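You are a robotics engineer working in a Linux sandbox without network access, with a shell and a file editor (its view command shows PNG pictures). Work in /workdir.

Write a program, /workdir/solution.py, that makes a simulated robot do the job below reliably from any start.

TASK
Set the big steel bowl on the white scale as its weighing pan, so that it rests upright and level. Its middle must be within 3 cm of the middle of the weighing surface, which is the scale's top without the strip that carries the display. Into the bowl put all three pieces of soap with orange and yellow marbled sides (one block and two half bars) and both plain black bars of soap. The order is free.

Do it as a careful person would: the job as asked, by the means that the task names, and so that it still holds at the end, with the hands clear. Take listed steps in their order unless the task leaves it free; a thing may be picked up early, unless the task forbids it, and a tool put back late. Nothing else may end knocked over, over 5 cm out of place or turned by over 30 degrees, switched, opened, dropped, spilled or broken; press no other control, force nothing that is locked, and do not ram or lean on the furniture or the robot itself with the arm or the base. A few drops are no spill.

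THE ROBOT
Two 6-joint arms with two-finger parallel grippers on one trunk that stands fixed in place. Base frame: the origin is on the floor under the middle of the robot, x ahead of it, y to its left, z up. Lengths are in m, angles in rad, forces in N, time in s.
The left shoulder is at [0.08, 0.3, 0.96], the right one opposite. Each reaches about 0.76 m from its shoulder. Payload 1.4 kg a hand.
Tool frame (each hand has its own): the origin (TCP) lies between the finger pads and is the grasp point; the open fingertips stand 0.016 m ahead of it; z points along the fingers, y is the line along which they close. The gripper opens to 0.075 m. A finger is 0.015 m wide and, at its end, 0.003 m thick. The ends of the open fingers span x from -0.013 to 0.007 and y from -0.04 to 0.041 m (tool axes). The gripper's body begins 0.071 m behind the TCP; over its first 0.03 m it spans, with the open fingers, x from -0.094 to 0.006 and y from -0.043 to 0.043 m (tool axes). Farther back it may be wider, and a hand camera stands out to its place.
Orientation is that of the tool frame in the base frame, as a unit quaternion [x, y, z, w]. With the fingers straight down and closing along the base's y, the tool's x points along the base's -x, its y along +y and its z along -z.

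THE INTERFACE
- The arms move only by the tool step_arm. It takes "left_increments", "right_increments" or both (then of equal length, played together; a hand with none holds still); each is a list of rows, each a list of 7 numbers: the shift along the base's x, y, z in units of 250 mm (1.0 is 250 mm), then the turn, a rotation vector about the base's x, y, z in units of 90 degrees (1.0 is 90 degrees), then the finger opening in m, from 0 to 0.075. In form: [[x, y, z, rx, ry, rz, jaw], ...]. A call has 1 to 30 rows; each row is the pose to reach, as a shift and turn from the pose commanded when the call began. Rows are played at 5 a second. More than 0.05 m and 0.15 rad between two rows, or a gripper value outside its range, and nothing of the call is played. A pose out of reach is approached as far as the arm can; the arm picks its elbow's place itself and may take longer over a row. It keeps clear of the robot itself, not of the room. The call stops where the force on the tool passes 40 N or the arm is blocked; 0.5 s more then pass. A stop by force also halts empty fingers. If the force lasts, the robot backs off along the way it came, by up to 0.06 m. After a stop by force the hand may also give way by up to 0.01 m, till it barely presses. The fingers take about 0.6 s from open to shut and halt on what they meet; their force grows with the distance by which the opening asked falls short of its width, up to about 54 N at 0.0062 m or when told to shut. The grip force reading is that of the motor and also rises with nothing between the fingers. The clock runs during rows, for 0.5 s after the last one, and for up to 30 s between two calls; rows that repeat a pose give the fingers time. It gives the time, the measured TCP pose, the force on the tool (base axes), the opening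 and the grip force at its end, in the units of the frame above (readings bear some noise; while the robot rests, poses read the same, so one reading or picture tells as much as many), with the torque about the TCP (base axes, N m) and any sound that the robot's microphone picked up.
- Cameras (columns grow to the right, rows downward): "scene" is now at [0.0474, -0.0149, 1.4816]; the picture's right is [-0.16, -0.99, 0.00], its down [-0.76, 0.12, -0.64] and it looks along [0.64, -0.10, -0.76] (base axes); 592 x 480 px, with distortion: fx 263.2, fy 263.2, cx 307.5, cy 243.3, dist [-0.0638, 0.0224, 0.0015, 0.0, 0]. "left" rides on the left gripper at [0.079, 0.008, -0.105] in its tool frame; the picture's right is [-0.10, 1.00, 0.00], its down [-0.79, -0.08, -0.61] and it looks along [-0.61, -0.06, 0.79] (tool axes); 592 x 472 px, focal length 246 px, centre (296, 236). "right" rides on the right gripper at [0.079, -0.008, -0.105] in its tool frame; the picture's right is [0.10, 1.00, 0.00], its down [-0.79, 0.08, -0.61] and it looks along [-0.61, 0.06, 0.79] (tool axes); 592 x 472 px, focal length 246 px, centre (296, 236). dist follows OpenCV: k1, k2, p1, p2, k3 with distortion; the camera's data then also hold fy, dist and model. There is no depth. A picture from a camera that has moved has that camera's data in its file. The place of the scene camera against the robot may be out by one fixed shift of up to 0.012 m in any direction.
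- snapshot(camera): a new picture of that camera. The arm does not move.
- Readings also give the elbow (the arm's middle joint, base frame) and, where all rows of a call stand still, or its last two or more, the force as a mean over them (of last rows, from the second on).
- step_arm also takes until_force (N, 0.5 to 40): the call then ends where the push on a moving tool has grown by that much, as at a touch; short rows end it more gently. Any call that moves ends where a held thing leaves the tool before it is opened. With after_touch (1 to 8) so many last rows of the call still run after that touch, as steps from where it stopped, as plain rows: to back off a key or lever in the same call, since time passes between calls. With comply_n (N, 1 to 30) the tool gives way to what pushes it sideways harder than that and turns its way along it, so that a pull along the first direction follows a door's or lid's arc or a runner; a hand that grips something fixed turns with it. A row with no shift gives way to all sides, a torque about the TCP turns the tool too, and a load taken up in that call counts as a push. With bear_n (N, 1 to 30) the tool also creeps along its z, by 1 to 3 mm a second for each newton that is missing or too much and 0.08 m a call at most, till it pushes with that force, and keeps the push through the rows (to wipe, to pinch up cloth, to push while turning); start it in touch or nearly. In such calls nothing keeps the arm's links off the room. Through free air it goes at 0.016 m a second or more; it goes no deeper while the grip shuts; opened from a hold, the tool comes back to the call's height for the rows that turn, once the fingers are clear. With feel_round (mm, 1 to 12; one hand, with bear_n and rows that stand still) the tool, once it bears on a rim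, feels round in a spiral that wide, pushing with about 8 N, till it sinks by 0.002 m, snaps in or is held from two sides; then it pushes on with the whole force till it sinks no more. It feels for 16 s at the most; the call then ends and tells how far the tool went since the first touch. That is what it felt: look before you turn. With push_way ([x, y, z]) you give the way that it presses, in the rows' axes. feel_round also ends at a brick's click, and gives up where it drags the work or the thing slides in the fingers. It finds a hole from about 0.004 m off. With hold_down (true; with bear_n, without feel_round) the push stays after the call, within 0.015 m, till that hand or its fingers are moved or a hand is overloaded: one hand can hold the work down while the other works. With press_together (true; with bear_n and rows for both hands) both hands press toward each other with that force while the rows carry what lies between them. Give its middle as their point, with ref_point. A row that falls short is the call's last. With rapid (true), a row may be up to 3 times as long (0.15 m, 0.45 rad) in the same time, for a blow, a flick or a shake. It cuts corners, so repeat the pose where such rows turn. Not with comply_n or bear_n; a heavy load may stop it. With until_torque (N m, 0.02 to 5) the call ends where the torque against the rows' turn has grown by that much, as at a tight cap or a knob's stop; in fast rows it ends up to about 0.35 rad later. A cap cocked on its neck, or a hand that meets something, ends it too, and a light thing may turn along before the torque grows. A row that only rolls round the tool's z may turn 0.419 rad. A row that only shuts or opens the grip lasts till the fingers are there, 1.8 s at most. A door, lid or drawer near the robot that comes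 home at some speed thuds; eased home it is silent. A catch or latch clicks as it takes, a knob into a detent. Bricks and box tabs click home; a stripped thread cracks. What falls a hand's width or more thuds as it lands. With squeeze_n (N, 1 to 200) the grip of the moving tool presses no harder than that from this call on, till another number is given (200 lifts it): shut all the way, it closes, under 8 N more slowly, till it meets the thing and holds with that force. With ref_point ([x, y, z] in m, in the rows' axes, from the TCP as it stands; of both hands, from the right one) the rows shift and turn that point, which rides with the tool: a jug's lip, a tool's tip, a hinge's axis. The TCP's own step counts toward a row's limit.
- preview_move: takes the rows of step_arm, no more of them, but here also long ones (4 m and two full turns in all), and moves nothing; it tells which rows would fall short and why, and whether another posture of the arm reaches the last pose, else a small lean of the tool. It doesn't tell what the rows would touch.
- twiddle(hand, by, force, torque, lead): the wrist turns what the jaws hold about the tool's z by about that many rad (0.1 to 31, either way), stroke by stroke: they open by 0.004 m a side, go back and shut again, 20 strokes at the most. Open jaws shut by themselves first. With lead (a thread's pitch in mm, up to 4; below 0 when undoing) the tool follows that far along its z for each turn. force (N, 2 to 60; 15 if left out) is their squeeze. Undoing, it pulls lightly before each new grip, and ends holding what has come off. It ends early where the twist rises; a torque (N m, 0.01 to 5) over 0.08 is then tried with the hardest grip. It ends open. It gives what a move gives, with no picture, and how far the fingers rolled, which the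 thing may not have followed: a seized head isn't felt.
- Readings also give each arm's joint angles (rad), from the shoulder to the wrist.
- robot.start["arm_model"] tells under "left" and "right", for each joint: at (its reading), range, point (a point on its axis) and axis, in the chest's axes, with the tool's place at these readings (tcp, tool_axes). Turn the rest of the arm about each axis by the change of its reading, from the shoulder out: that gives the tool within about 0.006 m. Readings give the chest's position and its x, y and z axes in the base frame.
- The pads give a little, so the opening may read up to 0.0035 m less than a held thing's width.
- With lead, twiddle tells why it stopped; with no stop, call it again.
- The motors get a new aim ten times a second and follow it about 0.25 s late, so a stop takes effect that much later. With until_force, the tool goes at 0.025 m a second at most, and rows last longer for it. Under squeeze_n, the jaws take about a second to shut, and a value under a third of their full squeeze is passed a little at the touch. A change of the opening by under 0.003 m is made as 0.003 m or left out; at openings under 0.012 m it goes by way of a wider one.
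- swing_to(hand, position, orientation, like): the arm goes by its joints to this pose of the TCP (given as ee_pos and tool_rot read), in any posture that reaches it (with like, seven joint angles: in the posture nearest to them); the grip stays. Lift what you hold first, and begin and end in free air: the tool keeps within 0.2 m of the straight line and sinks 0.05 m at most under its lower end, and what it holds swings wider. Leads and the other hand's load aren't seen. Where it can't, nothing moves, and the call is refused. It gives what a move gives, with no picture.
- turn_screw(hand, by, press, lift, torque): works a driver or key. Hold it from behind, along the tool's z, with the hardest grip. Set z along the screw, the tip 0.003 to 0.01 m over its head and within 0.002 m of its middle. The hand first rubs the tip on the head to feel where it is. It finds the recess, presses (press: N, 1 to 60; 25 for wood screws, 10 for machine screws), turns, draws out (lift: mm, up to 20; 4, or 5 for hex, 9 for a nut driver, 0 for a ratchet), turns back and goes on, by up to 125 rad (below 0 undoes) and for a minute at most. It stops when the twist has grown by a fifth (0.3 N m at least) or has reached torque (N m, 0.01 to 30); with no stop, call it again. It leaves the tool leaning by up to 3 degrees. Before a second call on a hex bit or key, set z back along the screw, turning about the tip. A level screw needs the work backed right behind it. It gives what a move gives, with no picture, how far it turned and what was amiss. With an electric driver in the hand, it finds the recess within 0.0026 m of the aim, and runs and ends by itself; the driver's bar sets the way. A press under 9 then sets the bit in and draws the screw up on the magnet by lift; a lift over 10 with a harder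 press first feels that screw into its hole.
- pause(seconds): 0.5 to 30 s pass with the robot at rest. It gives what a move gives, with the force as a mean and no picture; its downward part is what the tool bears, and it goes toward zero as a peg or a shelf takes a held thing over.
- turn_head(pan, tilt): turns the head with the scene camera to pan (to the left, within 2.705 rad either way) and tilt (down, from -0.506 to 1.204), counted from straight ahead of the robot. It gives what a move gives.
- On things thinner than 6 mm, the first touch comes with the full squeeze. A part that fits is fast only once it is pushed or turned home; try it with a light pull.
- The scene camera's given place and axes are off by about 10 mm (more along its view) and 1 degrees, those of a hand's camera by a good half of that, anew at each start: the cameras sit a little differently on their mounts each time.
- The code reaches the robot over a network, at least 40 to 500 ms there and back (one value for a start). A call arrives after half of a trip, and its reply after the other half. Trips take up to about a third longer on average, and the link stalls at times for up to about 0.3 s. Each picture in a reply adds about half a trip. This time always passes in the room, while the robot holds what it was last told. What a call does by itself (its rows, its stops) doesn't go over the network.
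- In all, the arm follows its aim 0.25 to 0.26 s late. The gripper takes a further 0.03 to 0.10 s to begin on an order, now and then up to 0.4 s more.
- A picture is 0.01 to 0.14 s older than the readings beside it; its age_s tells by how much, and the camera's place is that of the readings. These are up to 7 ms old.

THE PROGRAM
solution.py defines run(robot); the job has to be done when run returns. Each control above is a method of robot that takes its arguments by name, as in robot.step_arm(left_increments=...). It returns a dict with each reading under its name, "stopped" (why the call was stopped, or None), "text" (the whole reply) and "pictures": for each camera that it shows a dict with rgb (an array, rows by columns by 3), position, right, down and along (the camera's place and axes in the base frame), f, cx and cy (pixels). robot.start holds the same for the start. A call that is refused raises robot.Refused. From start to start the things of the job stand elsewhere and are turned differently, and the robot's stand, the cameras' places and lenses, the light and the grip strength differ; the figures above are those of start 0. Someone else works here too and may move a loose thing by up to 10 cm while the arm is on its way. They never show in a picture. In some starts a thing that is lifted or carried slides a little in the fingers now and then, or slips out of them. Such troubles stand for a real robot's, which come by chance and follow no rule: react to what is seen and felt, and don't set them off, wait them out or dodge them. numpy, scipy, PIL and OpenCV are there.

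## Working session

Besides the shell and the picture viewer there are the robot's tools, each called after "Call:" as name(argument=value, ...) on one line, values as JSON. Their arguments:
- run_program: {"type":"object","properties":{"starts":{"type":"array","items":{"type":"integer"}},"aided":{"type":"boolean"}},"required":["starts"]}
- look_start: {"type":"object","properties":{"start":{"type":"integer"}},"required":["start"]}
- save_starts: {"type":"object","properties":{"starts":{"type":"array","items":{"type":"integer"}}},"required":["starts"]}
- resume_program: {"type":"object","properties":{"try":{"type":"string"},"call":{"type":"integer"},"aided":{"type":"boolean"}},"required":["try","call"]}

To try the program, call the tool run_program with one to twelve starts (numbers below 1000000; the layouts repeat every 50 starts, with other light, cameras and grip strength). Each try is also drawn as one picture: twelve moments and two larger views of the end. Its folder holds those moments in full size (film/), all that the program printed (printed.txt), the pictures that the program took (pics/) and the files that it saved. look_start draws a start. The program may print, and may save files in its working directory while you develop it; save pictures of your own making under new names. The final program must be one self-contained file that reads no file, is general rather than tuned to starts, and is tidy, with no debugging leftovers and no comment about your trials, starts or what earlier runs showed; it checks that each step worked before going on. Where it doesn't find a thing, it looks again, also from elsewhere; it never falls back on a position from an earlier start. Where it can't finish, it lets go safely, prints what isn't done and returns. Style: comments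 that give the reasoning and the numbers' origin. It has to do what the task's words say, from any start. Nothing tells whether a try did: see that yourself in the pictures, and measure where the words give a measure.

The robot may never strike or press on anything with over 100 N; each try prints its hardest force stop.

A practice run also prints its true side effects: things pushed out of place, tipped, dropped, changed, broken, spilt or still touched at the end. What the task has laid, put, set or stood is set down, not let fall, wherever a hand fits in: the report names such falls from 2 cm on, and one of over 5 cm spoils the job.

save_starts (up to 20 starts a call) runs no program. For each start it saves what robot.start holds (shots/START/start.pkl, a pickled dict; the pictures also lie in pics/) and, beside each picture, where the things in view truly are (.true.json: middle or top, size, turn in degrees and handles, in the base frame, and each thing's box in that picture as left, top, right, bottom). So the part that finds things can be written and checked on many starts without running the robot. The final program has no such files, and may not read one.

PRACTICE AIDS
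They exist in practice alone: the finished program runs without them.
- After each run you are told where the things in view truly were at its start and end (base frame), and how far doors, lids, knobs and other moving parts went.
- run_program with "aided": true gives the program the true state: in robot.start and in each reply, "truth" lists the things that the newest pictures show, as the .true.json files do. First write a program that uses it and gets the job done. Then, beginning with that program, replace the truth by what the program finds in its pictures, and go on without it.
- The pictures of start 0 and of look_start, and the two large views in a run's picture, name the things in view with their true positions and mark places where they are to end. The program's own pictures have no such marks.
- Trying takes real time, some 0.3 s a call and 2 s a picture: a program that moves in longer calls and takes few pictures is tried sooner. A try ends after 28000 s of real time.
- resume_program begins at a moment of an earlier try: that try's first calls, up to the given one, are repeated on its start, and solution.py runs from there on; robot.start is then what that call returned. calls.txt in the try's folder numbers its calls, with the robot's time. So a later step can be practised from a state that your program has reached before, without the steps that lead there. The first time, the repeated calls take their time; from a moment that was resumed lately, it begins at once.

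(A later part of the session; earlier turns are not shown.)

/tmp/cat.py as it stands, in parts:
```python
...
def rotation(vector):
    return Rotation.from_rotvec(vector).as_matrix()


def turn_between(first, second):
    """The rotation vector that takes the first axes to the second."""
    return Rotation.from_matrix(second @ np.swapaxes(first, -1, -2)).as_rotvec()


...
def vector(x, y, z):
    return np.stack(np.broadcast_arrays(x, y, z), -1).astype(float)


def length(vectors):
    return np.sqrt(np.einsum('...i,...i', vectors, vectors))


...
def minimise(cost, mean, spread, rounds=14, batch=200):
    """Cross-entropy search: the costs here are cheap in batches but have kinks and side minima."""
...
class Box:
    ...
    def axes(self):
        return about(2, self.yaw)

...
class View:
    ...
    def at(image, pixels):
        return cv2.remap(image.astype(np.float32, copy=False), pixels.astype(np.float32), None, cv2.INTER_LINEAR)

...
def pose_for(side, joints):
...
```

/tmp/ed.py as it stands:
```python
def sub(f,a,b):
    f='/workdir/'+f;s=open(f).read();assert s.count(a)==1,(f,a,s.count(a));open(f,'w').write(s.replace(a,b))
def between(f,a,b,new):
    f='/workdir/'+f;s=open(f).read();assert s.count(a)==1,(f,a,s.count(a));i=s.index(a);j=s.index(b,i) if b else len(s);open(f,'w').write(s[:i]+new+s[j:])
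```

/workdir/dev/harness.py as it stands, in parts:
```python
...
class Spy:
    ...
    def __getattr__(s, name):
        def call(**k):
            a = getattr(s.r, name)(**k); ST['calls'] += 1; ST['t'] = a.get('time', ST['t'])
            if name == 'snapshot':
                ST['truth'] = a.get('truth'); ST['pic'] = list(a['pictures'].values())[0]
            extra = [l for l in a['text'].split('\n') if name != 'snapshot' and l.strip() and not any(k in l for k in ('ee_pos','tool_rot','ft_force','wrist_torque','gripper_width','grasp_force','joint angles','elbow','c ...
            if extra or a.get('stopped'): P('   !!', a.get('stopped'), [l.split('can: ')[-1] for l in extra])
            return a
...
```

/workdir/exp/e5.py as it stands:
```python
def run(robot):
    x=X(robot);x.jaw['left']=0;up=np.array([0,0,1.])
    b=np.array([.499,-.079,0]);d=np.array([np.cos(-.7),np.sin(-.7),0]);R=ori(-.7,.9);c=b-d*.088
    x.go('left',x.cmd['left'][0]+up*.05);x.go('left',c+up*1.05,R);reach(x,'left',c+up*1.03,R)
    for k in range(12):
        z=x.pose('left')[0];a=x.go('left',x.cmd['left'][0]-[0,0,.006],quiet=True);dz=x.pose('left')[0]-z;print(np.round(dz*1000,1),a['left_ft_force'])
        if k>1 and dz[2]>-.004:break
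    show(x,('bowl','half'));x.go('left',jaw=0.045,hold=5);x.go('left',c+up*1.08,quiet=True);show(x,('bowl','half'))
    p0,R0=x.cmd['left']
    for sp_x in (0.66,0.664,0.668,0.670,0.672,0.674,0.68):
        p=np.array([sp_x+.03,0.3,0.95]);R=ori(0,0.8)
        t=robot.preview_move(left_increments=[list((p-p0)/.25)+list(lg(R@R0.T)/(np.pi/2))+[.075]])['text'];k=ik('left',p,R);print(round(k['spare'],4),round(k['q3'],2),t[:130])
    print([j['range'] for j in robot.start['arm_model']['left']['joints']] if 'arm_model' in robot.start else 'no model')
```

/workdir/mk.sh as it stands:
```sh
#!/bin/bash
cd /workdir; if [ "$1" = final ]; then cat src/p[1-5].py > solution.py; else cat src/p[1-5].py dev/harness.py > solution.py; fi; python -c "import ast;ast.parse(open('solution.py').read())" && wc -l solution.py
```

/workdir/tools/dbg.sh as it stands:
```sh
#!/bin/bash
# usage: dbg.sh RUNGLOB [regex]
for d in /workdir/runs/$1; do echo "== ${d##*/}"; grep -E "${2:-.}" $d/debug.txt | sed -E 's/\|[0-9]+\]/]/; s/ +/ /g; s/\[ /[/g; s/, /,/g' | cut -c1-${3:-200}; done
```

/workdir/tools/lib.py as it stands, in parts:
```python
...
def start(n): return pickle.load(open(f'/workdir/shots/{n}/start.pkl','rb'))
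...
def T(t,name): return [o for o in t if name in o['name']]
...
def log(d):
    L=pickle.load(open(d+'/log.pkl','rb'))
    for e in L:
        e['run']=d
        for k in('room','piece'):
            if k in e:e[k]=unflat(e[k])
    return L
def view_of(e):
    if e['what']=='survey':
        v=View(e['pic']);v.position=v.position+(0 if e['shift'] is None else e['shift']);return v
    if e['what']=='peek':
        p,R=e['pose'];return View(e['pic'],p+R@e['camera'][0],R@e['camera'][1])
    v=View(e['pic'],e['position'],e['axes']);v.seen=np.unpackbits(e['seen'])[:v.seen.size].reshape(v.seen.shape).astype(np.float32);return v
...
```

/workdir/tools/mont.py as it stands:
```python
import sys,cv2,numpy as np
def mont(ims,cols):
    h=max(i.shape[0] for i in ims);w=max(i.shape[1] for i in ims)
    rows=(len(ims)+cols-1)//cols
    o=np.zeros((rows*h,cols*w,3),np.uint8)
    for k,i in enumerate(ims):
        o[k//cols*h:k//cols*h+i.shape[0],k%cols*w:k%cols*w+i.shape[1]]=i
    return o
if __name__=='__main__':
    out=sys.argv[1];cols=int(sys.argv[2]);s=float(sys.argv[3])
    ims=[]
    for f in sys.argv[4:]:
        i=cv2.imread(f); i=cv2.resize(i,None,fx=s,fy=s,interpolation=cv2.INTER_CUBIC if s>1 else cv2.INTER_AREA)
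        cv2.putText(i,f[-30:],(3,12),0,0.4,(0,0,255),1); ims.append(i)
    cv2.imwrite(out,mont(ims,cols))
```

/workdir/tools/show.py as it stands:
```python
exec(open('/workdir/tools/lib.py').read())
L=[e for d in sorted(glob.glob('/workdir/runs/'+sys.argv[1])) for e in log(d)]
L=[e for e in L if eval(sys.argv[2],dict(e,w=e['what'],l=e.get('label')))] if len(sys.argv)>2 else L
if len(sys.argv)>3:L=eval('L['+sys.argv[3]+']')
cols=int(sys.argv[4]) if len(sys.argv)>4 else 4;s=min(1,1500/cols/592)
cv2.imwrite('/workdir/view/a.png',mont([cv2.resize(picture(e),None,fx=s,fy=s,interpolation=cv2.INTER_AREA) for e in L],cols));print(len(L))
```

View /workdir/runs/017_start6/film.png

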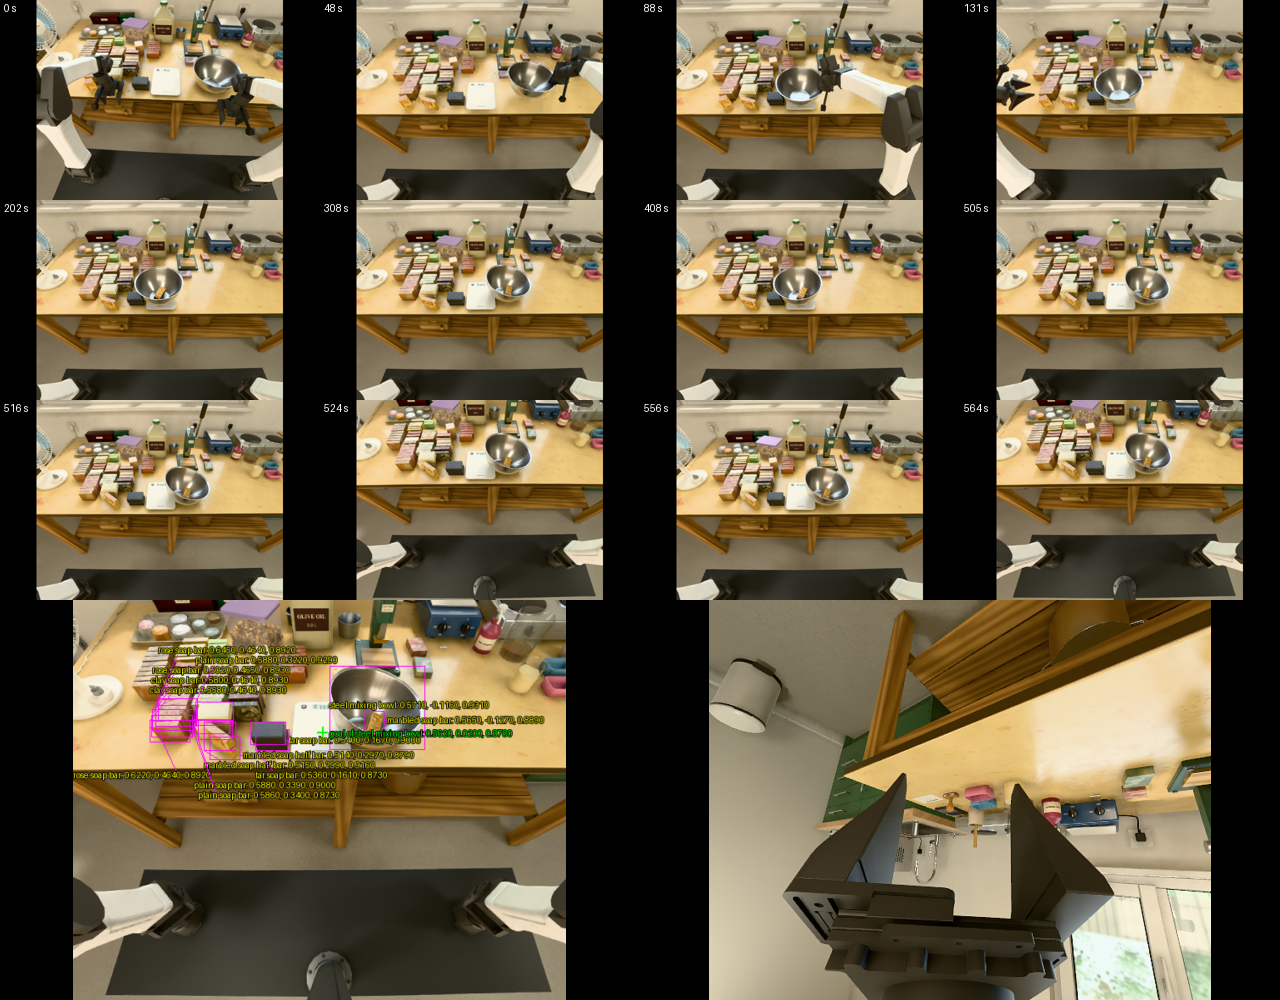

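```bash
cd /workdir && python tools/show.py 017_start6 "call in (88,118,121,125,132,135,139,152,209,223,225,227)" ":" 4; tools/dbg.sh 017_start17 . 170 | grep -v -E "peek|move miss|feel|station"
```

```text
12
== 017_start17
[4] SURVEY pan [607 -81 878] yaw -0.0 front -113 bowl [28 -236 -18] half[-66,293,879]70/38 half[-66,293,917]70/38 lack[-20,144,874]92/27 lack[-20,144,900]92/27 ed b[-72,3
[4] truth steb[640,-310,922](-90,0) kit [612,-80,878](90,None) marh[546,210,916](-90,0) marh[545,209,879](-90,0) marb[534,304,904](164,0) tarr[590,67,900](-90,0) tarr[586
[4] CARRY [-109.3 -100.4 41.3]
[10] bowl 0.41[17 2 10][0 -5 1] err [-13 -2 -6] [0.2 4.7]
[12] bowl 0.47[4 0 -1][0 -1 0] err [-16 -2 -3] [-0.2 5.4]
[16] took 15
[57] SURVEY bowl [-7 2 0] half[-66,293,879]70/38 half[-66,293,917]70/38 lack[-20,146,874]94/27 lack[-20,146,900]94/27 ed b[-72,393,904]110/89
[57] truth steb[603,-77,940](-86,0) kit [612,-80,878](90,None) marh[546,210,916](-90,0) marh[545,209,879](-90,0) marb[534,304,904](164,0) tarr[590,67,900](-90,0) tarr[586
[57] GRIP marbled block rel [-1 3 31] p[533 315 935] head 105 tilt 15 bank -4 w 36 back [-0.117 0.131 0.984] cost 0.062
[60] piece 0.46[-3 -6 0][1 0 -9] 0.47[4 -7 -3][1 2 -5] err [0 0 0] [0. 0.]
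[60] SETBACK the marbled block is not where it was seen ['transfer','pick','sight_piece','check_place'] [[527,326,1043],[251,-500,1105]]
[64] SURVEY bowl [-7 2 0] half[-66,293,879]70/38 half[-66,293,917]70/38 lack[-20,146,874]94/27 lack[-20,146,900]94/27 ed b[-72,393,904]110/89
[64] truth steb[603,-77,940](-86,0) kit [612,-80,878](90,None) marh[546,210,916](-90,0) marh[545,209,879](-90,0) marb[534,304,904](164,0) tarr[590,67,900](-90,0) tarr[586
[64] GRIP marbled block rel [-1 3 30] p[533 315 935] head 104 tilt 15 bank -4 w 36 back [-0.114 0.117 0.987] cost 0.062
[67] piece 0.46[4 -4 6][2 4 -12] 0.45[3 -5 0][4 2 -9] err [0 0 0] [0. 0.]
[67] SETBACK the marbled block is not where it was seen ['transfer','pick','sight_piece','check_place'] [[528,325,1043],[251,-500,1105]]
[71] SURVEY bowl [-7 2 0] half[-66,293,879]70/38 half[-66,293,917]70/38 lack[-21,146,874]94/27 lack[-21,146,900]94/27 ed b[-73,393,904]110/89
[71] truth steb[603,-77,940](-86,0) kit [612,-80,878](90,None) marh[546,210,916](-90,0) marh[545,209,879](-90,0) marb[534,304,904](164,0) tarr[590,67,900](-90,0) tarr[586
[71] GRIP marbled half bar rel [-9 -25 5] p[532 187 922] head -117 tilt 40 bank 0 w 23 back [-0.208 -0.353 0.912] cost 0.083
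[75] piece 1.03[4 -20 -5][-3 -3 0] err [2 14 5] [2.9 3.3]
[78] piece 1.01[-1 -2 1][0 -1 0] err [4 17 4] [2.4 4.1]
[83] piece 1.01[1 3 2][2 0 0] err [4 15 4] [0.5 4.2]
[87] !! None ['the left forearm leant on something,up to 4 N']
[88] !! None ['the left forearm leant on something,up to 6 N']
[89] !! None ['the left forearm leant on something,up to 4 N']
[90] !! None ['the left forearm leant on something,up to 5 N']
[94] took 22
[96] LAY p[-28 4 79] head -12 tilt 44 bank -28 mid [-37 -11 59] back [-0.32 0.272 0.907] cost 0.075
[101] bowl 0.34[15 -14 28][-4 -3 -2] err [-8 24 -16] [4.3 7. ]
[104] bowl 0.49[9 1 -1][1 3 1] err [-21 25 -21] [3.4 4.1]
[128] SURVEY bowl [7 -8 0] lack[-20,146,874]95/27 lack[-20,146,900]95/27 ed b[-73,393,904]111/89 half[-61,294,879]57/38
[128] GRIP marbled half bar rel [-14 -22 5] p[532 191 884] head 57 tilt 48 bank -1 w 23 back [-0.233 -0.336 0.913] cost 0.094
[131] piece 0.86[-23 10 -12][2 4 2] err [-21 25 -21] [3.4 4.1]
[131] SETBACK the marbled half bar is not where it was seen ['transfer','pick','sight_piece','check_place'] [[527,166,991],[251,-500,1105]]
[135] SURVEY bowl [7 -9 0] lack[-21,146,874]94/27 lack[-21,146,900]94/27 ed b[-73,393,904]111/89 half[-60,295,879]57/38
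[135] truth steb[617,-88,940](-85,0) kit [612,-80,878](90,None) marh[615,-93,893](87,90) marh[550,210,879](-103,0) marb[534,304,904](164,0) tarr[590,67,900](-90,0) tarr[5
[135] GRIP marbled half bar rel [-14 -22 5] p[532 191 884] head 57 tilt 48 bank -1 w 23 back [-0.239 -0.334 0.912] cost 0.092
[138] piece 0.80[-21 12 -13][2 2 2] err [-5 16 -6] [1.9 1.9]
[141] piece 0.69[1 6 -7][-4 1 -1] err [-6 6 -2] [6.1 1. ]
[143] piece 0.80[9 18 -16][-6 2 3] err [0 0 0] [0. 0.]
[143] SETBACK the hand's view does not agree with its readings ['transfer','pick','sight_piece','learn'] [[531,173,918],[251,-500,1105]]
[147] SURVEY bowl [7 -9 0] lack[-20,146,874]94/27 lack[-20,146,900]94/27 ed b[-73,393,904]110/89 half[-60,294,879]57/38
[147] truth steb[617,-88,940](-85,0) kit [612,-80,878](90,None) marh[615,-93,893](87,90) marh[550,210,879](-103,0) marb[534,304,904](164,0) tarr[590,67,900](-90,0) tarr[5
[147] GRIP black bar rel [-2 25 11] p[584 90 911] head -79 tilt 41 bank 5 w 58 back [-0.149 0.349 0.925] cost 0.109
[150] piece 0.82[12 -8 19][0 -5 -5] err [-5 7 -17] [0.7 4.7]
[153] !! stopped in row 1 (left hand): the force on the tool passed its limit at 40 N (the readings are from after the stop); the commanded pose is now the measured one [
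[153] SETBACK the arm was stopped: stopped in row 1 (left hand): the force on the tool passed its limit at 40 N (the readings are from after the stop); the commanded pose
[154] !! stopped in row 8 (left hand): the force on the tool passed its limit at 40 N (the readings are from after the stop); the commanded pose is now the measured one [
[154] SETBACK the arm was stopped: stopped in row 8 (left hand): the force on the tool passed its limit at 40 N (the readings are from after the stop); the commanded pose
[155] !! None ['stops so far: 2,the hardest at 40 N']
[156] !! None ['stops so far: 2,the hardest at 40 N']
[157] !! None ['stops so far: 2,the hardest at 40 N']
[158] SURVEY bowl [7 -8 0] lack[-21,146,874]94/27 lack[-21,146,900]94/27 ed b[-74,392,904]118/89 half[-61,294,879]57/38
[158] truth steb[617,-88,940](-85,0) kit [612,-80,878](90,None) marh[615,-93,893](87,90) marh[550,210,879](-103,0) marb[534,304,904](164,0) tarr[590,67,900](-90,0) tarr[5
[158] GRIP black bar rel [-2 25 11] p[584 89 911] head -79 tilt 40 bank 4 w 58 back [-0.135 0.368 0.92 ] cost 0.108
[159] !! None ['stops so far: 2,the hardest at 40 N']
[160] !! None ['stops so far: 2,the hardest at 40 N']
[161] piece 0.65[3 -2 6][0 -1 -4] err [-6 9 -22] [0.6 5.7]
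[162] !! None ['stops so far: 2,the hardest at 40 N']
[163] !! None ['stops so far: 2,the hardest at 40 N']
[164] !! None ['stops so far: 2,the hardest at 40 N']
[165] !! None ['stops so far: 2,the hardest at 40 N']
[166] !! None ['stops so far: 2,the hardest at 40 N']
[167] piece 0.64[5 0 -4][-1 0 0] err [-11 8 -18] [1.3 5.9]
[168] !! None ['stops so far: 2,the hardest at 40 N']
[169] !! None ['stops so far: 2,the hardest at 40 N']
[170] piece 0.63[-2 0 -2][-1 1 0] err [-10 7 -15] [1.8 4.5]
[171] !! None ['stops so far: 2,the hardest at 40 N']
[172] !! None ['stops so far: 2,the hardest at 40 N']
[173] !! None ['stops so far: 2,the hardest at 40 N']
[174] !! None ['stops so far: 2,the hardest at 40 N']
[175] !! None ['stops so far: 2,the hardest at 40 N']
[176] !! None ['stops so far: 2,the hardest at 40 N']
[176] took 60
[178] !! None ['stops so far: 2,the hardest at 40 N']
[179] !! None ['stops so far: 2,the hardest at 40 N']
[180] !! None ['stops so far: 2,the hardest at 40 N']
[181] !! None ['stops so far: 2,the hardest at 40 N']
[182] !! None ['stops so far: 2,the hardest at 40 N']
[182] LAY p[-24 34 80] head -38 tilt 48 bank 5 mid [-4 17 68] back [-0.384 0.255 0.887] cost 0.073
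[183] !! None ['stops so far: 2,the hardest at 40 N']
[184] !! None ['stops so far: 2,the hardest at 40 N']
[185] !! None ['stops so far: 2,the hardest at 40 N']
[186] bowl 0.44[-12 -4 8][-3 0 -1] err [3 9 -20] [4.6 4.6]
[187] !! None ['stops so far: 2,the hardest at 40 N']
[188] !! None ['stops so far: 2,the hardest at 40 N']
[189] bowl 0.45[-2 0 1][0 0 -1] err [5 8 -21] [4.8 4.5]
[190] !! None ['stops so far: 2,the hardest at 40 N']
[191] !! None ['stops so far: 2,the hardest at 40 N']
[192] !! None ['stops so far: 2,the hardest at 40 N']
[193] !! None ['stops so far: 2,the hardest at 40 N']
[194] !! None ['stops so far: 2,the hardest at 40 N']
[195] !! None ['stops so far: 2,the hardest at 40 N']
[196] !! None ['stops so far: 2,the hardest at 40 N']
[197] !! None ['stops so far: 2,the hardest at 40 N']
[198] !! None ['stops so far: 2,the hardest at 40 N']
[199] !! None ['stops so far: 2,the hardest at 40 N']
[200] !! None ['stops so far: 2,the hardest at 40 N']
[201] !! None ['stops so far: 2,the hardest at 40 N']
[202] !! None ['stops so far: 2,the hardest at 40 N']
[203] !! None ['stops so far: 2,the hardest at 40 N']
[204] !! None ['stops so far: 2,the hardest at 40 N']
[205] !! None ['stops so far: 2,the hardest at 40 N']
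[207] !! None ['stops so far: 2,the hardest at 40 N']
[209] !! None ['stops so far: 2,the hardest at 40 N']
[210] !! None ['stops so far: 2,the hardest at 40 N']
[211] !! None ['stops so far: 2,the hardest at 40 N']
[212] !! None ['stops so far: 2,the hardest at 40 N']
[213] SURVEY bowl [10 -7 0] lack[-24,143,874]91/27 ed b[-74,392,904]118/89 half[-59,296,879]56/38
[213] GRIP black bar rel [-1 30 14] p[582 92 888] head -79 tilt 33 bank 1 w 58 back [-0.1 0.436 0.895] cost 0.117
[214] !! None ['stops so far: 2,the hardest at 40 N']
[215] !! None ['stops so far: 2,the hardest at 40 N']
[216] !! None ['stops so far: 2,the hardest at 40 N']
[217] piece 0.86[13 -2 -16][1 -2 -1] err [-2 12 -5] [3.8 6.7]
[218] !! None ['stops so far: 2,the hardest at 40 N']
[219] piece 0.78[1 -1 2][0 2 -1] err [-5 14 -7] [3.7 5.1]
[220] !! None ['stops so far: 2,the hardest at 40 N']
[221] !! None ['stops so far: 2,the hardest at 40 N']
[222] piece 0.78[2 -1 2][0 0 0] err [-8 15 -8] [3.6 4.8]
[223] !! None ['stops so far: 2,the hardest at 40 N']
[224] !! None ['stops so far: 2,the hardest at 40 N']
[225] !! None ['stops so far: 2,the hardest at 40 N']
[226] !! None ['stops so far: 2,the hardest at 40 N']
[227] !! None ['stops so far: 2,the hardest at 40 N']
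[228] !! None ['stops so far: 2,the hardest at 40 N']
[229] !! None ['stops so far: 2,the hardest at 40 N']
[229] took 58
[231] !! None ['stops so far: 2,the hardest at 40 N']
[232] !! None ['stops so far: 2,the hardest at 40 N']
[233] !! None ['stops so far: 2,the hardest at 40 N']
[234] !! None ['stops so far: 2,the hardest at 40 N']
[235] !! None ['stops so far: 2,the hardest at 40 N']
[235] LAY p[-35 26 77] head -35 tilt 45 bank 0 mid [-11 4 69] back [-0.4 0.278 0.873] cost 0.071
[236] !! None ['stops so far: 2,the hardest at 40 N']
[237] !! None ['stops so far: 2,the hardest at 40 N']
[238] !! None ['stops so far: 2,the hardest at 40 N']
[239] bowl 0.42[-14 5 12][-1 0 0] err [6 10 -20] [4.6 4.5]
[240] !! None ['stops so far: 2,the hardest at 40 N']
[241] !! None ['stops so far: 2,the hardest at 40 N']
[242] bowl 0.45[-1 1 0][0 0 1] err [7 9 -20] [4.8 4.3]
[243] !! None ['stops so far: 2,the hardest at 40 N']
[244] !! None ['stops so far: 2,the hardest at 40 N']
[245] !! None ['stops so far: 2,the hardest at 40 N']
[246] !! None ['stops so far: 2,the hardest at 40 N']
[247] !! None ['stops so far: 2,the hardest at 40 N']
[248] !! None ['stops so far: 2,the hardest at 40 N']
[249] !! None ['stops so far: 2,the hardest at 40 N']
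[250] !! None ['stops so far: 2,the hardest at 40 N']
[251] !! None ['stops so far: 2,the hardest at 40 N']
[252] !! None ['stops so far: 2,the hardest at 40 N']
[253] !! None ['stops so far: 2,the hardest at 40 N']
[254] !! None ['stops so far: 2,the hardest at 40 N']
[255] !! None ['stops so far: 2,the hardest at 40 N']
[256] !! None ['stops so far: 2,the hardest at 40 N']
[257] !! None ['stops so far: 2,the hardest at 40 N']
[259] !! None ['stops so far: 2,the hardest at 40 N']
[261] !! None ['stops so far: 2,the hardest at 40 N']
[262] !! None ['stops so far: 2,the hardest at 40 N']
[263] !! None ['stops so far: 2,the hardest at 40 N']
[264] !! None ['stops so far: 2,the hardest at 40 N']
[265] SURVEY bowl [10 -8 0] ed b[-73,393,904]110/89 half[-60,294,879]57/38
[265] GRIP marbled block rel [-1 3 31] p[533 315 935] head 108 tilt 15 bank -1 w 36 back [-0.077 0.13 0.989] cost 0.080
[266] !! None ['stops so far: 2,the hardest at 40 N']
[267] !! None ['stops so far: 2,the hardest at 40 N']
[268] piece 0.79[5 12 4][6 -2 -11] 0.74[3 14 -1][6 -1 -4] err [8 11 -25] [-0.8 6.5]
[268] GRIP marbled block rel [-1 3 30] p[534 315 935] head 93 tilt 15 bank -4 w 36 back [-0.095 0.131 0.987] cost 0.084
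[269] !! None ['stops so far: 2,the hardest at 40 N']
[270] piece 0.79[1 6 -18][4 3 -1] err [-1 15 -8] [-4.5 3.9]
[271] !! None ['stops so far: 2,the hardest at 40 N']
[272] !! None ['stops so far: 2,the hardest at 40 N']
[273] piece 0.87[0 5 -4][1 1 1] err [-2 11 -4] [-5.3 2.9]
[274] !! None ['stops so far: 2,the hardest at 40 N']
[275] !! None ['stops so far: 2,the hardest at 40 N']
[276] !! None ['stops so far: 2,the hardest at 40 N']
[277] piece 0.81[0 3 -1][-1 1 1] err [-3 6 -3] [-4.1 2. ]
[278] !! None ['stops so far: 2,the hardest at 40 N']
[279] !! None ['stops so far: 2,the hardest at 40 N']
[280] !! None ['stops so far: 2,the hardest at 40 N']
[281] !! None ['stops so far: 2,the hardest at 40 N']
[282] !! None ['stops so far: 2,the hardest at 40 N']
[283] !! None ['stops so far: 2,the hardest at 40 N']
[283] took 35
[285] !! None ['stops so far: 2,the hardest at 40 N']
[286] !! None ['stops so far: 2,the hardest at 40 N']
[287] !! None ['stops so far: 2,the hardest at 40 N']
[288] !! None ['stops so far: 2,the hardest at 40 N']
[289] !! None ['stops so far: 2,the hardest at 40 N']
[289] LAY p[0 55 89] head -41 tilt 53 bank 13 mid [25 43 74] back [-0.423 0.239 0.874] cost 0.082
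[290] !! None ['stops so far: 2,the hardest at 40 N']
[291] !! None ['stops so far: 2,the hardest at 40 N']
[292] !! None ['stops so far: 2,the hardest at 40 N']
[293] !! None ['stops so far: 2,the hardest at 40 N']
[294] bowl 0.26[13 -18 6][-1 -1 -1] err [-15 24 -7] [-3.5 3.2]
[295] !! None ['stops so far: 2,the hardest at 40 N']
[296] !! None ['stops so far: 2,the hardest at 40 N']
[297] !! None ['stops so far: 2,the hardest at 40 N']
[298] !! None ['stops so far: 2,the hardest at 40 N']
[299] !! None ['stops so far: 2,the hardest at 40 N']
[300] bowl 0.28[3 2 5][-1 -2 2] err [-15 20 -7] [-2.3 5.6]
[301] !! None ['stops so far: 2,the hardest at 40 N']
[302] !! None ['stops so far: 2,the hardest at 40 N']
[303] !! None ['stops so far: 2,the hardest at 40 N']
[304] !! None ['stops so far: 2,the hardest at 40 N']
[305] !! None ['stops so far: 2,the hardest at 40 N']
[306] !! None ['stops so far: 2,the hardest at 40 N']
[307] !! None ['stops so far: 2,the hardest at 40 N']
[308] !! None ['stops so far: 2,the hardest at 40 N']
[309] !! None ['stops so far: 2,the hardest at 40 N']
[310] !! None ['stops so far: 2,the hardest at 40 N']
[311] !! None ['stops so far: 2,the hardest at 40 N']
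[313] !! None ['stops so far: 2,the hardest at 40 N']
[315] !! None ['stops so far: 2,the hardest at 40 N']
[316] !! None ['stops so far: 2,the hardest at 40 N']
[317] !! None ['stops so far: 2,the hardest at 40 N']
[318] !! None ['stops so far: 2,the hardest at 40 N']
[319] SURVEY bowl [11 -9 0] half[-61,294,879]57/38
[319] GRIP marbled half bar rel [-14 -22 5] p[532 191 884] head 58 tilt 48 bank -1 w 23 back [-0.231 -0.333 0.914] cost 0.091
[320] !! None ['stops so far: 2,the hardest at 40 N']
[321] !! None ['stops so far: 2,the hardest at 40 N']
[322] piece 0.82[-11 7 -17][-3 0 2] err [-4 6 7] [0.6 5.6]
[323] !! None ['stops so far: 2,the hardest at 40 N']
[324] !! None ['stops so far: 2,the hardest at 40 N']
[325] piece 0.66[4 7 3][2 -1 0] err [-7 1 6] [-1.3 6.5]
[326] !! None ['stops so far: 2,the hardest at 40 N']
[327] !! None ['stops so far: 2,the hardest at 40 N']
[328] piece 0.72[1 8 -2][-3 2 3] err [-9 -8 6] [1.3 4.5]
[329] !! None ['stops so far: 2,the hardest at 40 N']
[330] !! None ['stops so far: 2,the hardest at 40 N']
[331] !! None ['stops so far: 2,the hardest at 40 N']
[331] took 22
[333] !! stopped in row 7 (left hand): the held thing left the tool; the commanded pose is now the measured one ['stops so far: 2,the hardest at 40 N','stopped in row 7 (
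[333] SETBACK the load slipped out of the fingers ['transfer','pick','move','play'] [[523,171,932],[251,-500,1105]]
[334] !! None ['stops so far: 2,the hardest at 40 N']
[335] !! None ['stops so far: 2,the hardest at 40 N']
[336] !! None ['stops so far: 2,the hardest at 40 N']
[337] SURVEY bowl [11 -8 0] half[-71,286,879]63/38
[337] truth steb[617,-88,940](-85,0) marh[615,-93,893](88,90) marh[541,202,879](-97,0) marb[651,-39,937](52,89) tarr[617,-74,918](-38,2) tarr[601,-86,945](-36,2)
[337] GRIP marbled half bar rel [-12 -24 5] p[525 181 884] head 64 tilt 40 bank 0 w 23 back [-0.18 -0.366 0.913] cost 0.088
[338] !! None ['stops so far: 2,the hardest at 40 N']
[339] !! None ['stops so far: 2,the hardest at 40 N']
[340] piece 0.94[-1 -11 0][2 -1 1] err [-6 6 7] [-0.3 5.5]
[341] !! None ['stops so far: 2,the hardest at 40 N']
[342] piece 0.93[1 3 2][-2 0 0] err [-7 2 4] [1.6 5. ]
[343] !! None ['stops so far: 2,the hardest at 40 N']
[344] !! None ['stops so far: 2,the hardest at 40 N']
[345] piece 0.66[1 2 5][0 0 0] err [-9 0 -1] [2. 4.6]
[346] !! None ['stops so far: 2,the hardest at 40 N']
[347] !! None ['stops so far: 2,the hardest at 40 N']
[348] !! None ['stops so far: 2,the hardest at 40 N']
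[349] !! None ['stops so far: 2,the hardest at 40 N']
[350] !! None ['stops so far: 2,the hardest at 40 N']
[350] took 22
[352] !! None ['stops so far: 2,the hardest at 40 N']
[352] LAY p[-3 53 84] head -40 tilt 47 bank 6 mid [19 36 80] back [-0.403 0.265 0.876] cost 0.084
[353] !! None ['stops so far: 2,the hardest at 40 N']
[354] !! None ['stops so far: 2,the hardest at 40 N']
[355] !! None ['stops so far: 2,the hardest at 40 N']
[356] bowl 0.37[-14 -10 21][-2 0 -2] err [5 9 -20] [3.6 4.1]
[357] !! None ['stops so far: 2,the hardest at 40 N']
[358] bowl 0.46[-1 0 0][0 0 1] err [6 9 -19] [4. 4.2]
[359] !! None ['stops so far: 2,the hardest at 40 N']
[360] !! None ['stops so far: 2,the hardest at 40 N']
[361] !! None ['stops so far: 2,the hardest at 40 N']
[362] !! None ['stops so far: 2,the hardest at 40 N']
[363] !! None ['stops so far: 2,the hardest at 40 N']
[364] !! None ['stops so far: 2,the hardest at 40 N']
[365] !! None ['stops so far: 2,the hardest at 40 N']
[366] !! None ['stops so far: 2,the hardest at 40 N']
[367] !! None ['stops so far: 2,the hardest at 40 N']
[368] !! None ['stops so far: 2,the hardest at 40 N']
[370] !! None ['stops so far: 2,the hardest at 40 N']
[372] !! None ['stops so far: 2,the hardest at 40 N']
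[373] !! None ['stops so far: 2,the hardest at 40 N']
[374] !! None ['stops so far: 2,the hardest at 40 N']
[375] !! None ['stops so far: 2,the hardest at 40 N']
[376] SURVEY bowl [10 -8 0] 
[376] truth steb[617,-88,940](-85,0) marh[614,-94,893](87,90) marh[614,-49,965](160,36) marb[652,-39,936](52,89) tarr[617,-75,918](-39,2) tarr[601,-86,945](-37,2)
[376] END cpu 136
```

View /workdir/view/a.png

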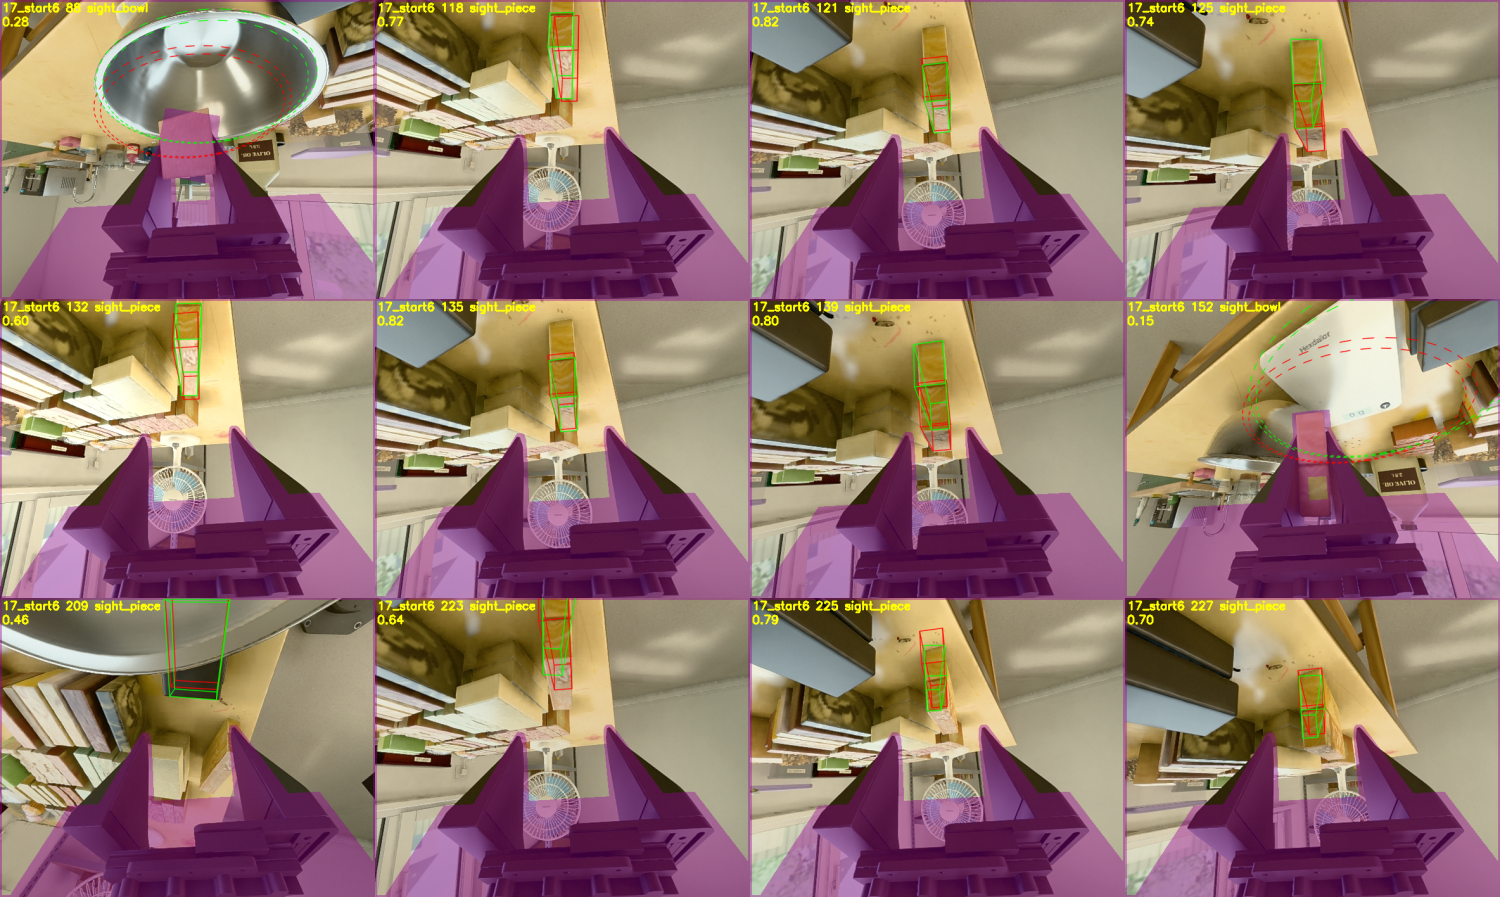

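```bash
cd /workdir && python - <<'E'
exec(open('/tmp/ed.py').read())
sub('dev/harness.py',"'time:','mean force'))]","'time:','mean force','stops so far'))]")
exec(open('/workdir/tools/lib.py').read())
L=log('runs/017_start6')
e=[e for e in L if e['call']==121][0]
for o in e['truth'][:8]: print(o)
print(len(e['truth']), e['pic'].keys())
print({k:v for k,v in start(0)['arm_model'].items()} if 0 else list(start(0)['arm_model']['left']) if isinstance(start(0)['arm_model']['left'],dict) else '')
E
sed -n 145,156p runs/017_start17/calls.txt | cut -c1-200; ls runs/017_start17/film
```

```text
{'name': 'steel mixing bowl', 'centre': [0.563, 0.028, 0.94], 'size': [0.26, 0.256, 0.125], 'yaw': -6.0, 'tilt': 0, 'foot_top_z': [0.878, 1.003]}
{'name': 'kitchen scale pan', 'top': [0.562, 0.02, 0.878], 'size': [0.146, 0.14], 'yaw': 90.0}
{'name': 'marbled soap half bar', 'centre': [0.496, 0.31, 0.916], 'size': [0.093, 0.052, 0.038], 'yaw': -90.0, 'tilt': 0, 'foot_top_z': [0.897, 0.935]}
{'name': 'marbled soap half bar', 'centre': [0.495, 0.309, 0.879], 'size': [0.094, 0.051, 0.039], 'yaw': -90.0, 'tilt': 0, 'foot_top_z': [0.86, 0.899]}
{'name': 'marbled soap bar', 'centre': [0.558, 0.028, 0.902], 'size': [0.049, 0.056, 0.089], 'yaw': 65.0, 'tilt': 90, 'foot_top_z': [0.865, 0.939]}
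{'name': 'tar soap bar', 'centre': [0.54, 0.167, 0.9], 'size': [0.089, 0.06, 0.027], 'yaw': -90.0, 'tilt': 0, 'foot_top_z': [0.887, 0.914]}
{'name': 'tar soap bar', 'centre': [0.536, 0.161, 0.873], 'size': [0.088, 0.058, 0.027], 'yaw': -90.0, 'tilt': 0, 'foot_top_z': [0.86, 0.887]}
{'name': 'plain soap bar', 'centre': [0.579, 0.323, 0.929], 'size': [0.09, 0.06, 0.027], 'yaw': -90.0, 'tilt': 0, 'foot_top_z': [0.916, 0.942]}
16 dict_keys(['position', 'right', 'down', 'along', 'f', 'cx', 'cy', 'age_s', 'rgb'])
['at', 'range', 'point', 'axis', 'slides', 'tcp', 'tool_axes']
145 266.8 s step_arm
146 267.9 s turn_head
147 267.9 s snapshot
148 277.0 s step_arm
149 284.0 s step_arm
150 284.1 s snapshot
151 285.7 s step_arm
152 286.7 s step_arm
153 287.8 s step_arm
154 290.1 s step_arm
155 291.3 s step_arm
156 298.1 s step_arm
00_0s.png
01_35s.png
02_64s.png
03_102s.png
04_147s.png
05_209s.png
06_268s.png
07_351s.png
08_445s.png
09_524s.png
10_559s.png
11_615s.png
```

View /workdir/runs/017_start17/film.png

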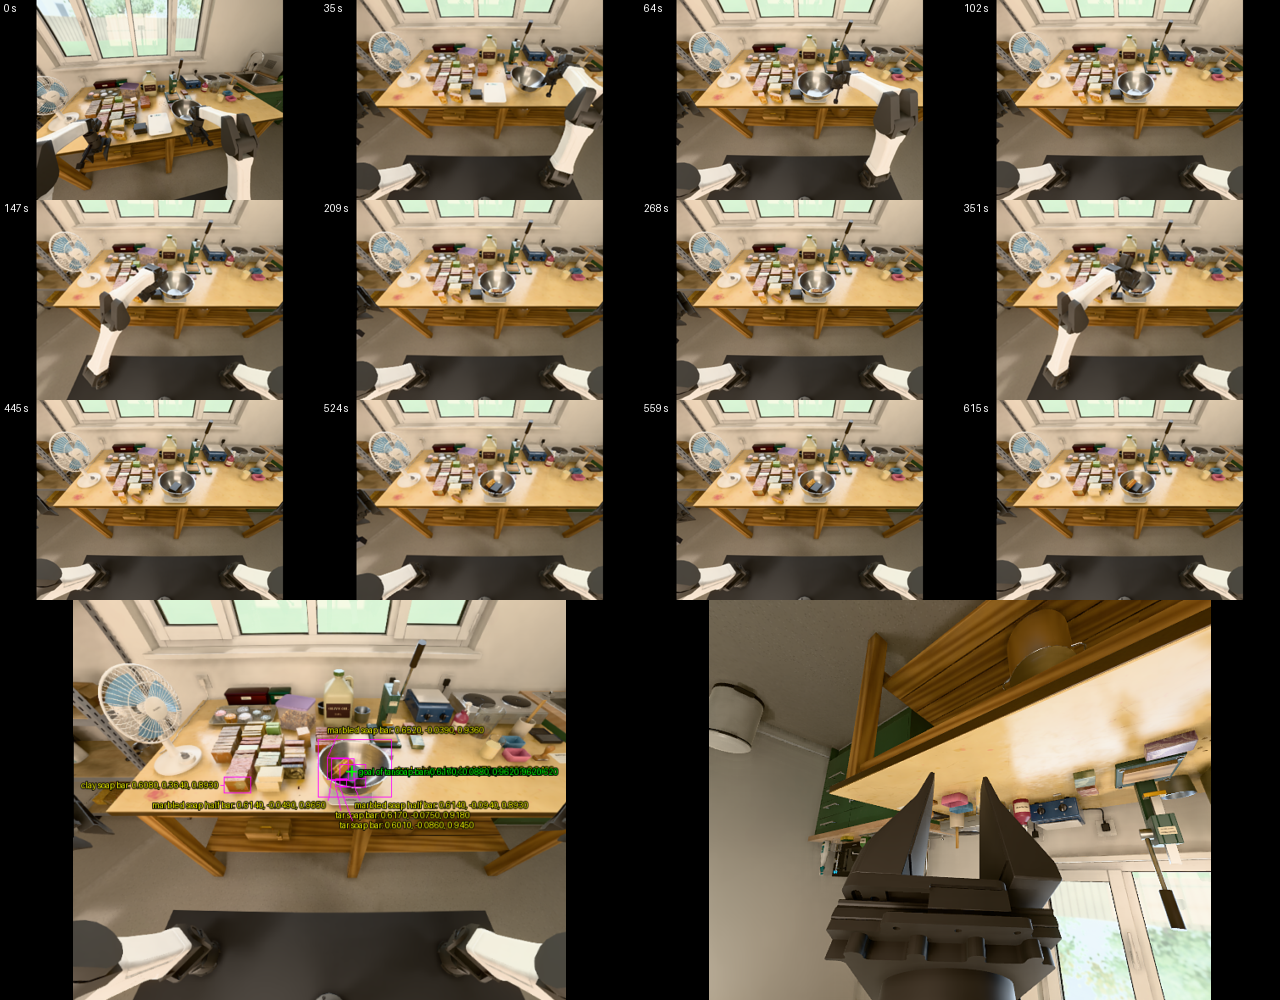

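```bash
cd /workdir && ls runs/017_start17/pics | head -12; ls runs/017_start17; head -c 600 shots/0/pics/000_left.true.json; echo; grep -E "^\[15[0-8]\|" runs/017_start17/debug.txt | cut -c1-600 | grep -E "SETB|!!" | sed 's/(the readings.*measured one//' | head -5; python - <<'E'
exec(open('/workdir/tools/lib.py').read())
M,P=pickle.load(open('runs/017_start17/moves.pkl','rb'))
for p in P:
    if 148<=p[5]<=166 and p[0]==1: print(p[5],np.degrees(p[1]).round(0),np.degrees(p[2]).round(0),(p[6]*1000).round(0), (pose_for(1,p[2])[0]*1000).round(0))
E
```

```text
000_left.json
000_left.png
000_right.json
000_right.png
000_scene.json
000_scene.png
005_scene.json
005_scene.png
013_right.json
013_right.png
015_right.json
015_right.png
calls.txt
debug.txt
film
film.png
log.pkl
moves.pkl
pics
printed.txt
solution.py
{"time_s": 0.0, "things": [{"name": "steel mixing bowl", "centre": [0.596, -0.368, 0.922], "size": [0.26, 0.256, 0.125], "yaw": 3.0, "tilt": 0, "foot_top_z": [0.86, 0.985]}, {"name": "kitchen scale pan", "top": [0.612, -0.08, 0.878], "size": [0.146, 0.14], "yaw": 90.0}, {"name": "marbled soap half bar", "centre": [0.546, 0.21, 0.916], "size": [0.093, 0.052, 0.038], "yaw": -90.0, "tilt": 0, "foot_top_z": [0.897, 0.935], "box": [151, 389, 273, 449]}, {"name": "marbled soap half bar", "centre": [0.545, 0.209, 0.879], "size": [0.094, 0.051, 0.039], "yaw": -90.0, "tilt": 0, "foot_top_z": [0.86, 0.8
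[153|288]    !! stopped in row 1 (left hand): the force on the tool passed its limit at 40 N ']
[153|288] SETBACK the arm was stopped: stopped in row 1 (left hand): the force on the tool passed its limit at 40 N  ['transfer', 'pick', 'move', 'play'] [[577, 112, 938], [251, -500, 1105]]
[154|290]    !! stopped in row 8 (left hand): the force on the tool passed its limit at 40 N ']
[154|290] SETBACK the arm was stopped: stopped in row 8 (left hand): the force on the tool passed its limit at 40 N  ['survey', 'park', 'back_out', 'play'] [[593, 145, 1040], [251, -500, 1105]]
[155|291]    !! None ['stops so far: 2, the hardest at 40 N']
148 [ 48. -15.  78.  69.  -5.   7.] [ 48. -15.  78.  69.  -4.   6.] [-1.  1.  0.] [ 251.  499. 1106.]
149 [-13.  50.  18.  70. -35.  60.] [-13.  50.  20.  70. -35.  59.] [ 1. -3. 11.] [ 574.  114. 1002.]
151 [-14.  55.  12.  72. -37.  66.] [-14.  54.  13.  71. -36.  65.] [ -3.  -2. -13.] [ 588.  104. 1007.]
152 [-14.  57.  12.  73. -37.  66.] [-14.  58.  12.  73. -36.  66.] [-2. -1.  6.] [584. 104. 969.]
155 [ -8.  44.  12.  77. -39.  72.] [ -8.  46.  10.  75. -38.  72.] [-11.   3.  -3.] [ 585.  155. 1092.]
156 [ 49. -16.  76.  69.  -8.   5.] [ 51. -16.  74.  72. -11.   7.] [ 7.  1. -4.] [ 249.  493. 1127.]
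159 [ 49. -16.  76.  69.  -8.   5.] [ 51. -16.  74.  72. -11.   7.] [ 7.  0. -4.] [ 248.  493. 1126.]
160 [-14.  49.  16.  69. -34.  59.] [-14.  46.  19.  69. -34.  59.] [ 8. -3. -7.] [ 574.  108. 1036.]
162 [-14.  57.  12.  72. -35.  65.] [-14.  53.  16.  71. -35.  65.] [  6.  -3. -15.] [581. 105. 993.]
163 [-14.  57.  12.  72. -35.  65.] [-14.  54.  16.  72. -35.  65.] [ 7. -3. -9.] [578. 104. 982.]
164 [-14.  57.  12.  72. -35.  65.] [-14.  55.  15.  72. -35.  65.] [ 7. -2. -2.] [580. 104. 978.]
165 [-14.  56.  12.  72. -35.  65.] [-14.  54.  16.  71. -35.  65.] [ 8. -2.  1.] [580. 104. 981.]
166 [-14.  56.  12.  72. -35.  65.] [-14.  55.  14.  72. -35.  65.] [ 7. -1. -0.] [580. 104. 986.]
```

```bash
cd /workdir && cat > /tmp/m1.py <<'E'
exec(open('/workdir/tools/lib.py').read())
print(cv2.__version__)
def lines_of(view):
    gray=(255*np.sqrt(view.rgb.mean(2))).astype(np.uint8)
    ends=cv2.createLineSegmentDetector().detect(gray)[0].reshape(-1,2,2)
    ok=(view.at(view.seen,ends).min(1)>.5)
    ends=ends[ok]; L=length(ends[:,0]-ends[:,1]); ends=ends[L>12]; L=L[L>12]
    rays=vector(*np.moveaxis((ends-view.middle)/view.focal,-1,0),1)@view.axes.T
    N=np.cross(rays[:,0],rays[:,1]); N/=length(N)[:,None]
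    return ends,N,L
def level(view):
    ends,N,L=lines_of(view)
    w=np.minimum(L,120)
    def cost(sig):
        def f(t):
            d=abs(N@np.swapaxes(rotation(t),1,2)).min(2)
            s=np.hypot(sig,0.35/L)
            return -(w*np.exp(-.5*(d/s)**2)).sum(1)/w.sum()+0.01*np.square(t/0.08).sum(1)
        return f
    b,_=minimise(cost(0.02),np.zeros(3),[0.07]*3,8,300)
    b,c=minimise(cost(0.005),b,[0.012]*3,8,100)
    return b,-c,w.sum()
if __name__=='__main__':
  for d in sys.argv[1:]:
    for e in log(d):
        if e['what'].startswith('sight'):
            v=view_of(e); t=time.time(); b,s,W=level(v)
            tw=e['pose'][1]@e['reading'][1].T
            tot=np.degrees(turn_between(np.eye(3),rotation(b)@tw))
            f=max(e['fits'],key=lambda f:f[1]); fit=np.degrees(turn_between(np.eye(3),f[3].T@tw))
            print(e['call'],e['arm'][0],e['what'][6:],'manh',tot.round(1),'%.2f %d'%(s,W),'fit',fit.round(1),'%.2fs'%(time.time()-t))
E
python /tmp/m1.py runs/017_start17
```

```text
4.12.0
10 r bowl manh [1.  4.2 0.2] 0.39 3731 fit [ 0.2  4.7 -1. ] 0.04s
12 r bowl manh [0.6 3.7 1.5] 0.39 3939 fit [-0.2  5.4  0.2] 0.03s
60 l piece manh [-0.6  4.4 -0. ] 0.43 5437 fit [-1.1 -2.   5.1] 0.04s
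67 l piece manh [-0.5  4.1  0.1] 0.42 5404 fit [-1.5 -4.4 11.6] 0.04s
75 l piece manh [ 3.8  3.1 -0.7] 0.45 4197 fit [2.9 3.3 0.2] 0.03s
78 l piece manh [4.2 2.8 0.2] 0.40 3060 fit [ 2.4  4.1 -0.2] 0.03s
83 l piece manh [ 4.   2.9 -0.2] 0.40 2995 fit [ 0.5  4.2 -0.5] 0.03s
101 l bowl manh [ 3.8  4.1 -0.2] 0.34 6163 fit [4.2 7.  1.9] 0.05s
104 l bowl manh [ 3.6  4.2 -0.6] 0.35 5592 fit [ 3.4  4.1 -1.1] 0.05s
131 l piece manh [ 2.3  3.4 -0.7] 0.41 5660 fit [ 1.9  0.4 -1.9] 0.04s
138 l piece manh [ 2.4  3.4 -0.5] 0.41 5563 fit [ 2.   1.8 -2.2] 0.04s
141 l piece manh [2.6 3.9 0. ] 0.48 4381 fit [6.1 1.  1.4] 0.03s
143 l piece manh [ 1.8  4.1 -0.5] 0.51 3771 fit [11.7 -1.7 -2.8] 0.03s
150 l piece manh [2.8 4.7 0.2] 0.38 3879 fit [0.5 4.7 4.8] 0.03s
161 l piece manh [3.  5.5 0.5] 0.48 4639 fit [0.4 5.7 4.4] 0.05s
167 l piece manh [2.7 4.5 0.2] 0.47 4412 fit [1.3 5.9 0. ] 0.04s
170 l piece manh [3.6 5.  0.5] 0.45 3662 fit [1.8 4.5 0.2] 0.03s
186 l bowl manh [4.  4.4 0. ] 0.33 4776 fit [4.6 4.7 1.3] 0.04s
189 l bowl manh [4.  4.3 0.2] 0.33 4566 fit [4.8 4.5 0.8] 0.04s
217 l piece manh [2.9 4.9 0.2] 0.38 3921 fit [3.7 6.7 1.3] 0.03s
219 l piece manh [2.9 4.7 0.4] 0.43 2818 fit [3.6 5.2 0.9] 0.03s
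222 l piece manh [3.4 4.5 2. ] 0.42 2449 fit [3.6 4.8 0.1] 0.02s
239 l bowl manh [3.8 4.3 0.1] 0.36 4829 fit [4.6 4.5 0.2] 0.04s
242 l bowl manh [4.  4.1 0.7] 0.34 4776 fit [ 4.8  4.3 -0.8] 0.04s
268 l piece manh [-0.5  2.9  0.2] 0.40 5800 fit [-1.4  6.4 11.1] 0.04s
270 l piece manh [-1.1  5.2 -0.4] 0.39 7371 fit [-4.6  3.8  1. ] 0.05s
273 l piece manh [-0.2  3.7  0. ] 0.43 5087 fit [-5.3  2.9 -1. ] 0.04s
277 l piece manh [-0.6  3.3 -0.1] 0.36 4205 fit [-4.1  2.  -1.1] 0.03s
294 l bowl manh [4.1 4.4 0.3] 0.28 5481 fit [-3.6  3.2  0.2] 0.04s
300 l bowl manh [4.1 4.4 0.3] 0.26 5586 fit [-2.3  5.7 -2. ] 0.04s
322 l piece manh [ 2.5  3.6 -0.2] 0.40 5260 fit [ 0.7  5.6 -1.6] 0.04s
325 l piece manh [ 2.2  3.8 -0.3] 0.51 3736 fit [-1.3  6.5 -0.6] 0.03s
328 l piece manh [ 1.9  3.9 -0.6] 0.48 3452 fit [ 1.4  4.4 -2.9] 0.03s
340 l piece manh [2.  3.9 0. ] 0.46 4371 fit [-0.3  5.5 -1.2] 0.03s
342 l piece manh [ 1.7  3.5 -0.1] 0.41 3192 fit [1.6 5.  0.3] 0.03s
345 l piece manh [ 1.9  4.  -0.2] 0.48 3497 fit [ 2.   4.6 -0.6] 0.03s
356 l bowl manh [3.8 6.9 0.5] 0.29 5690 fit [3.5 4.2 1.9] 0.04s
358 l bowl manh [3.8 4.3 0.2] 0.31 5963 fit [ 4.   4.2 -1.3] 0.05s
```

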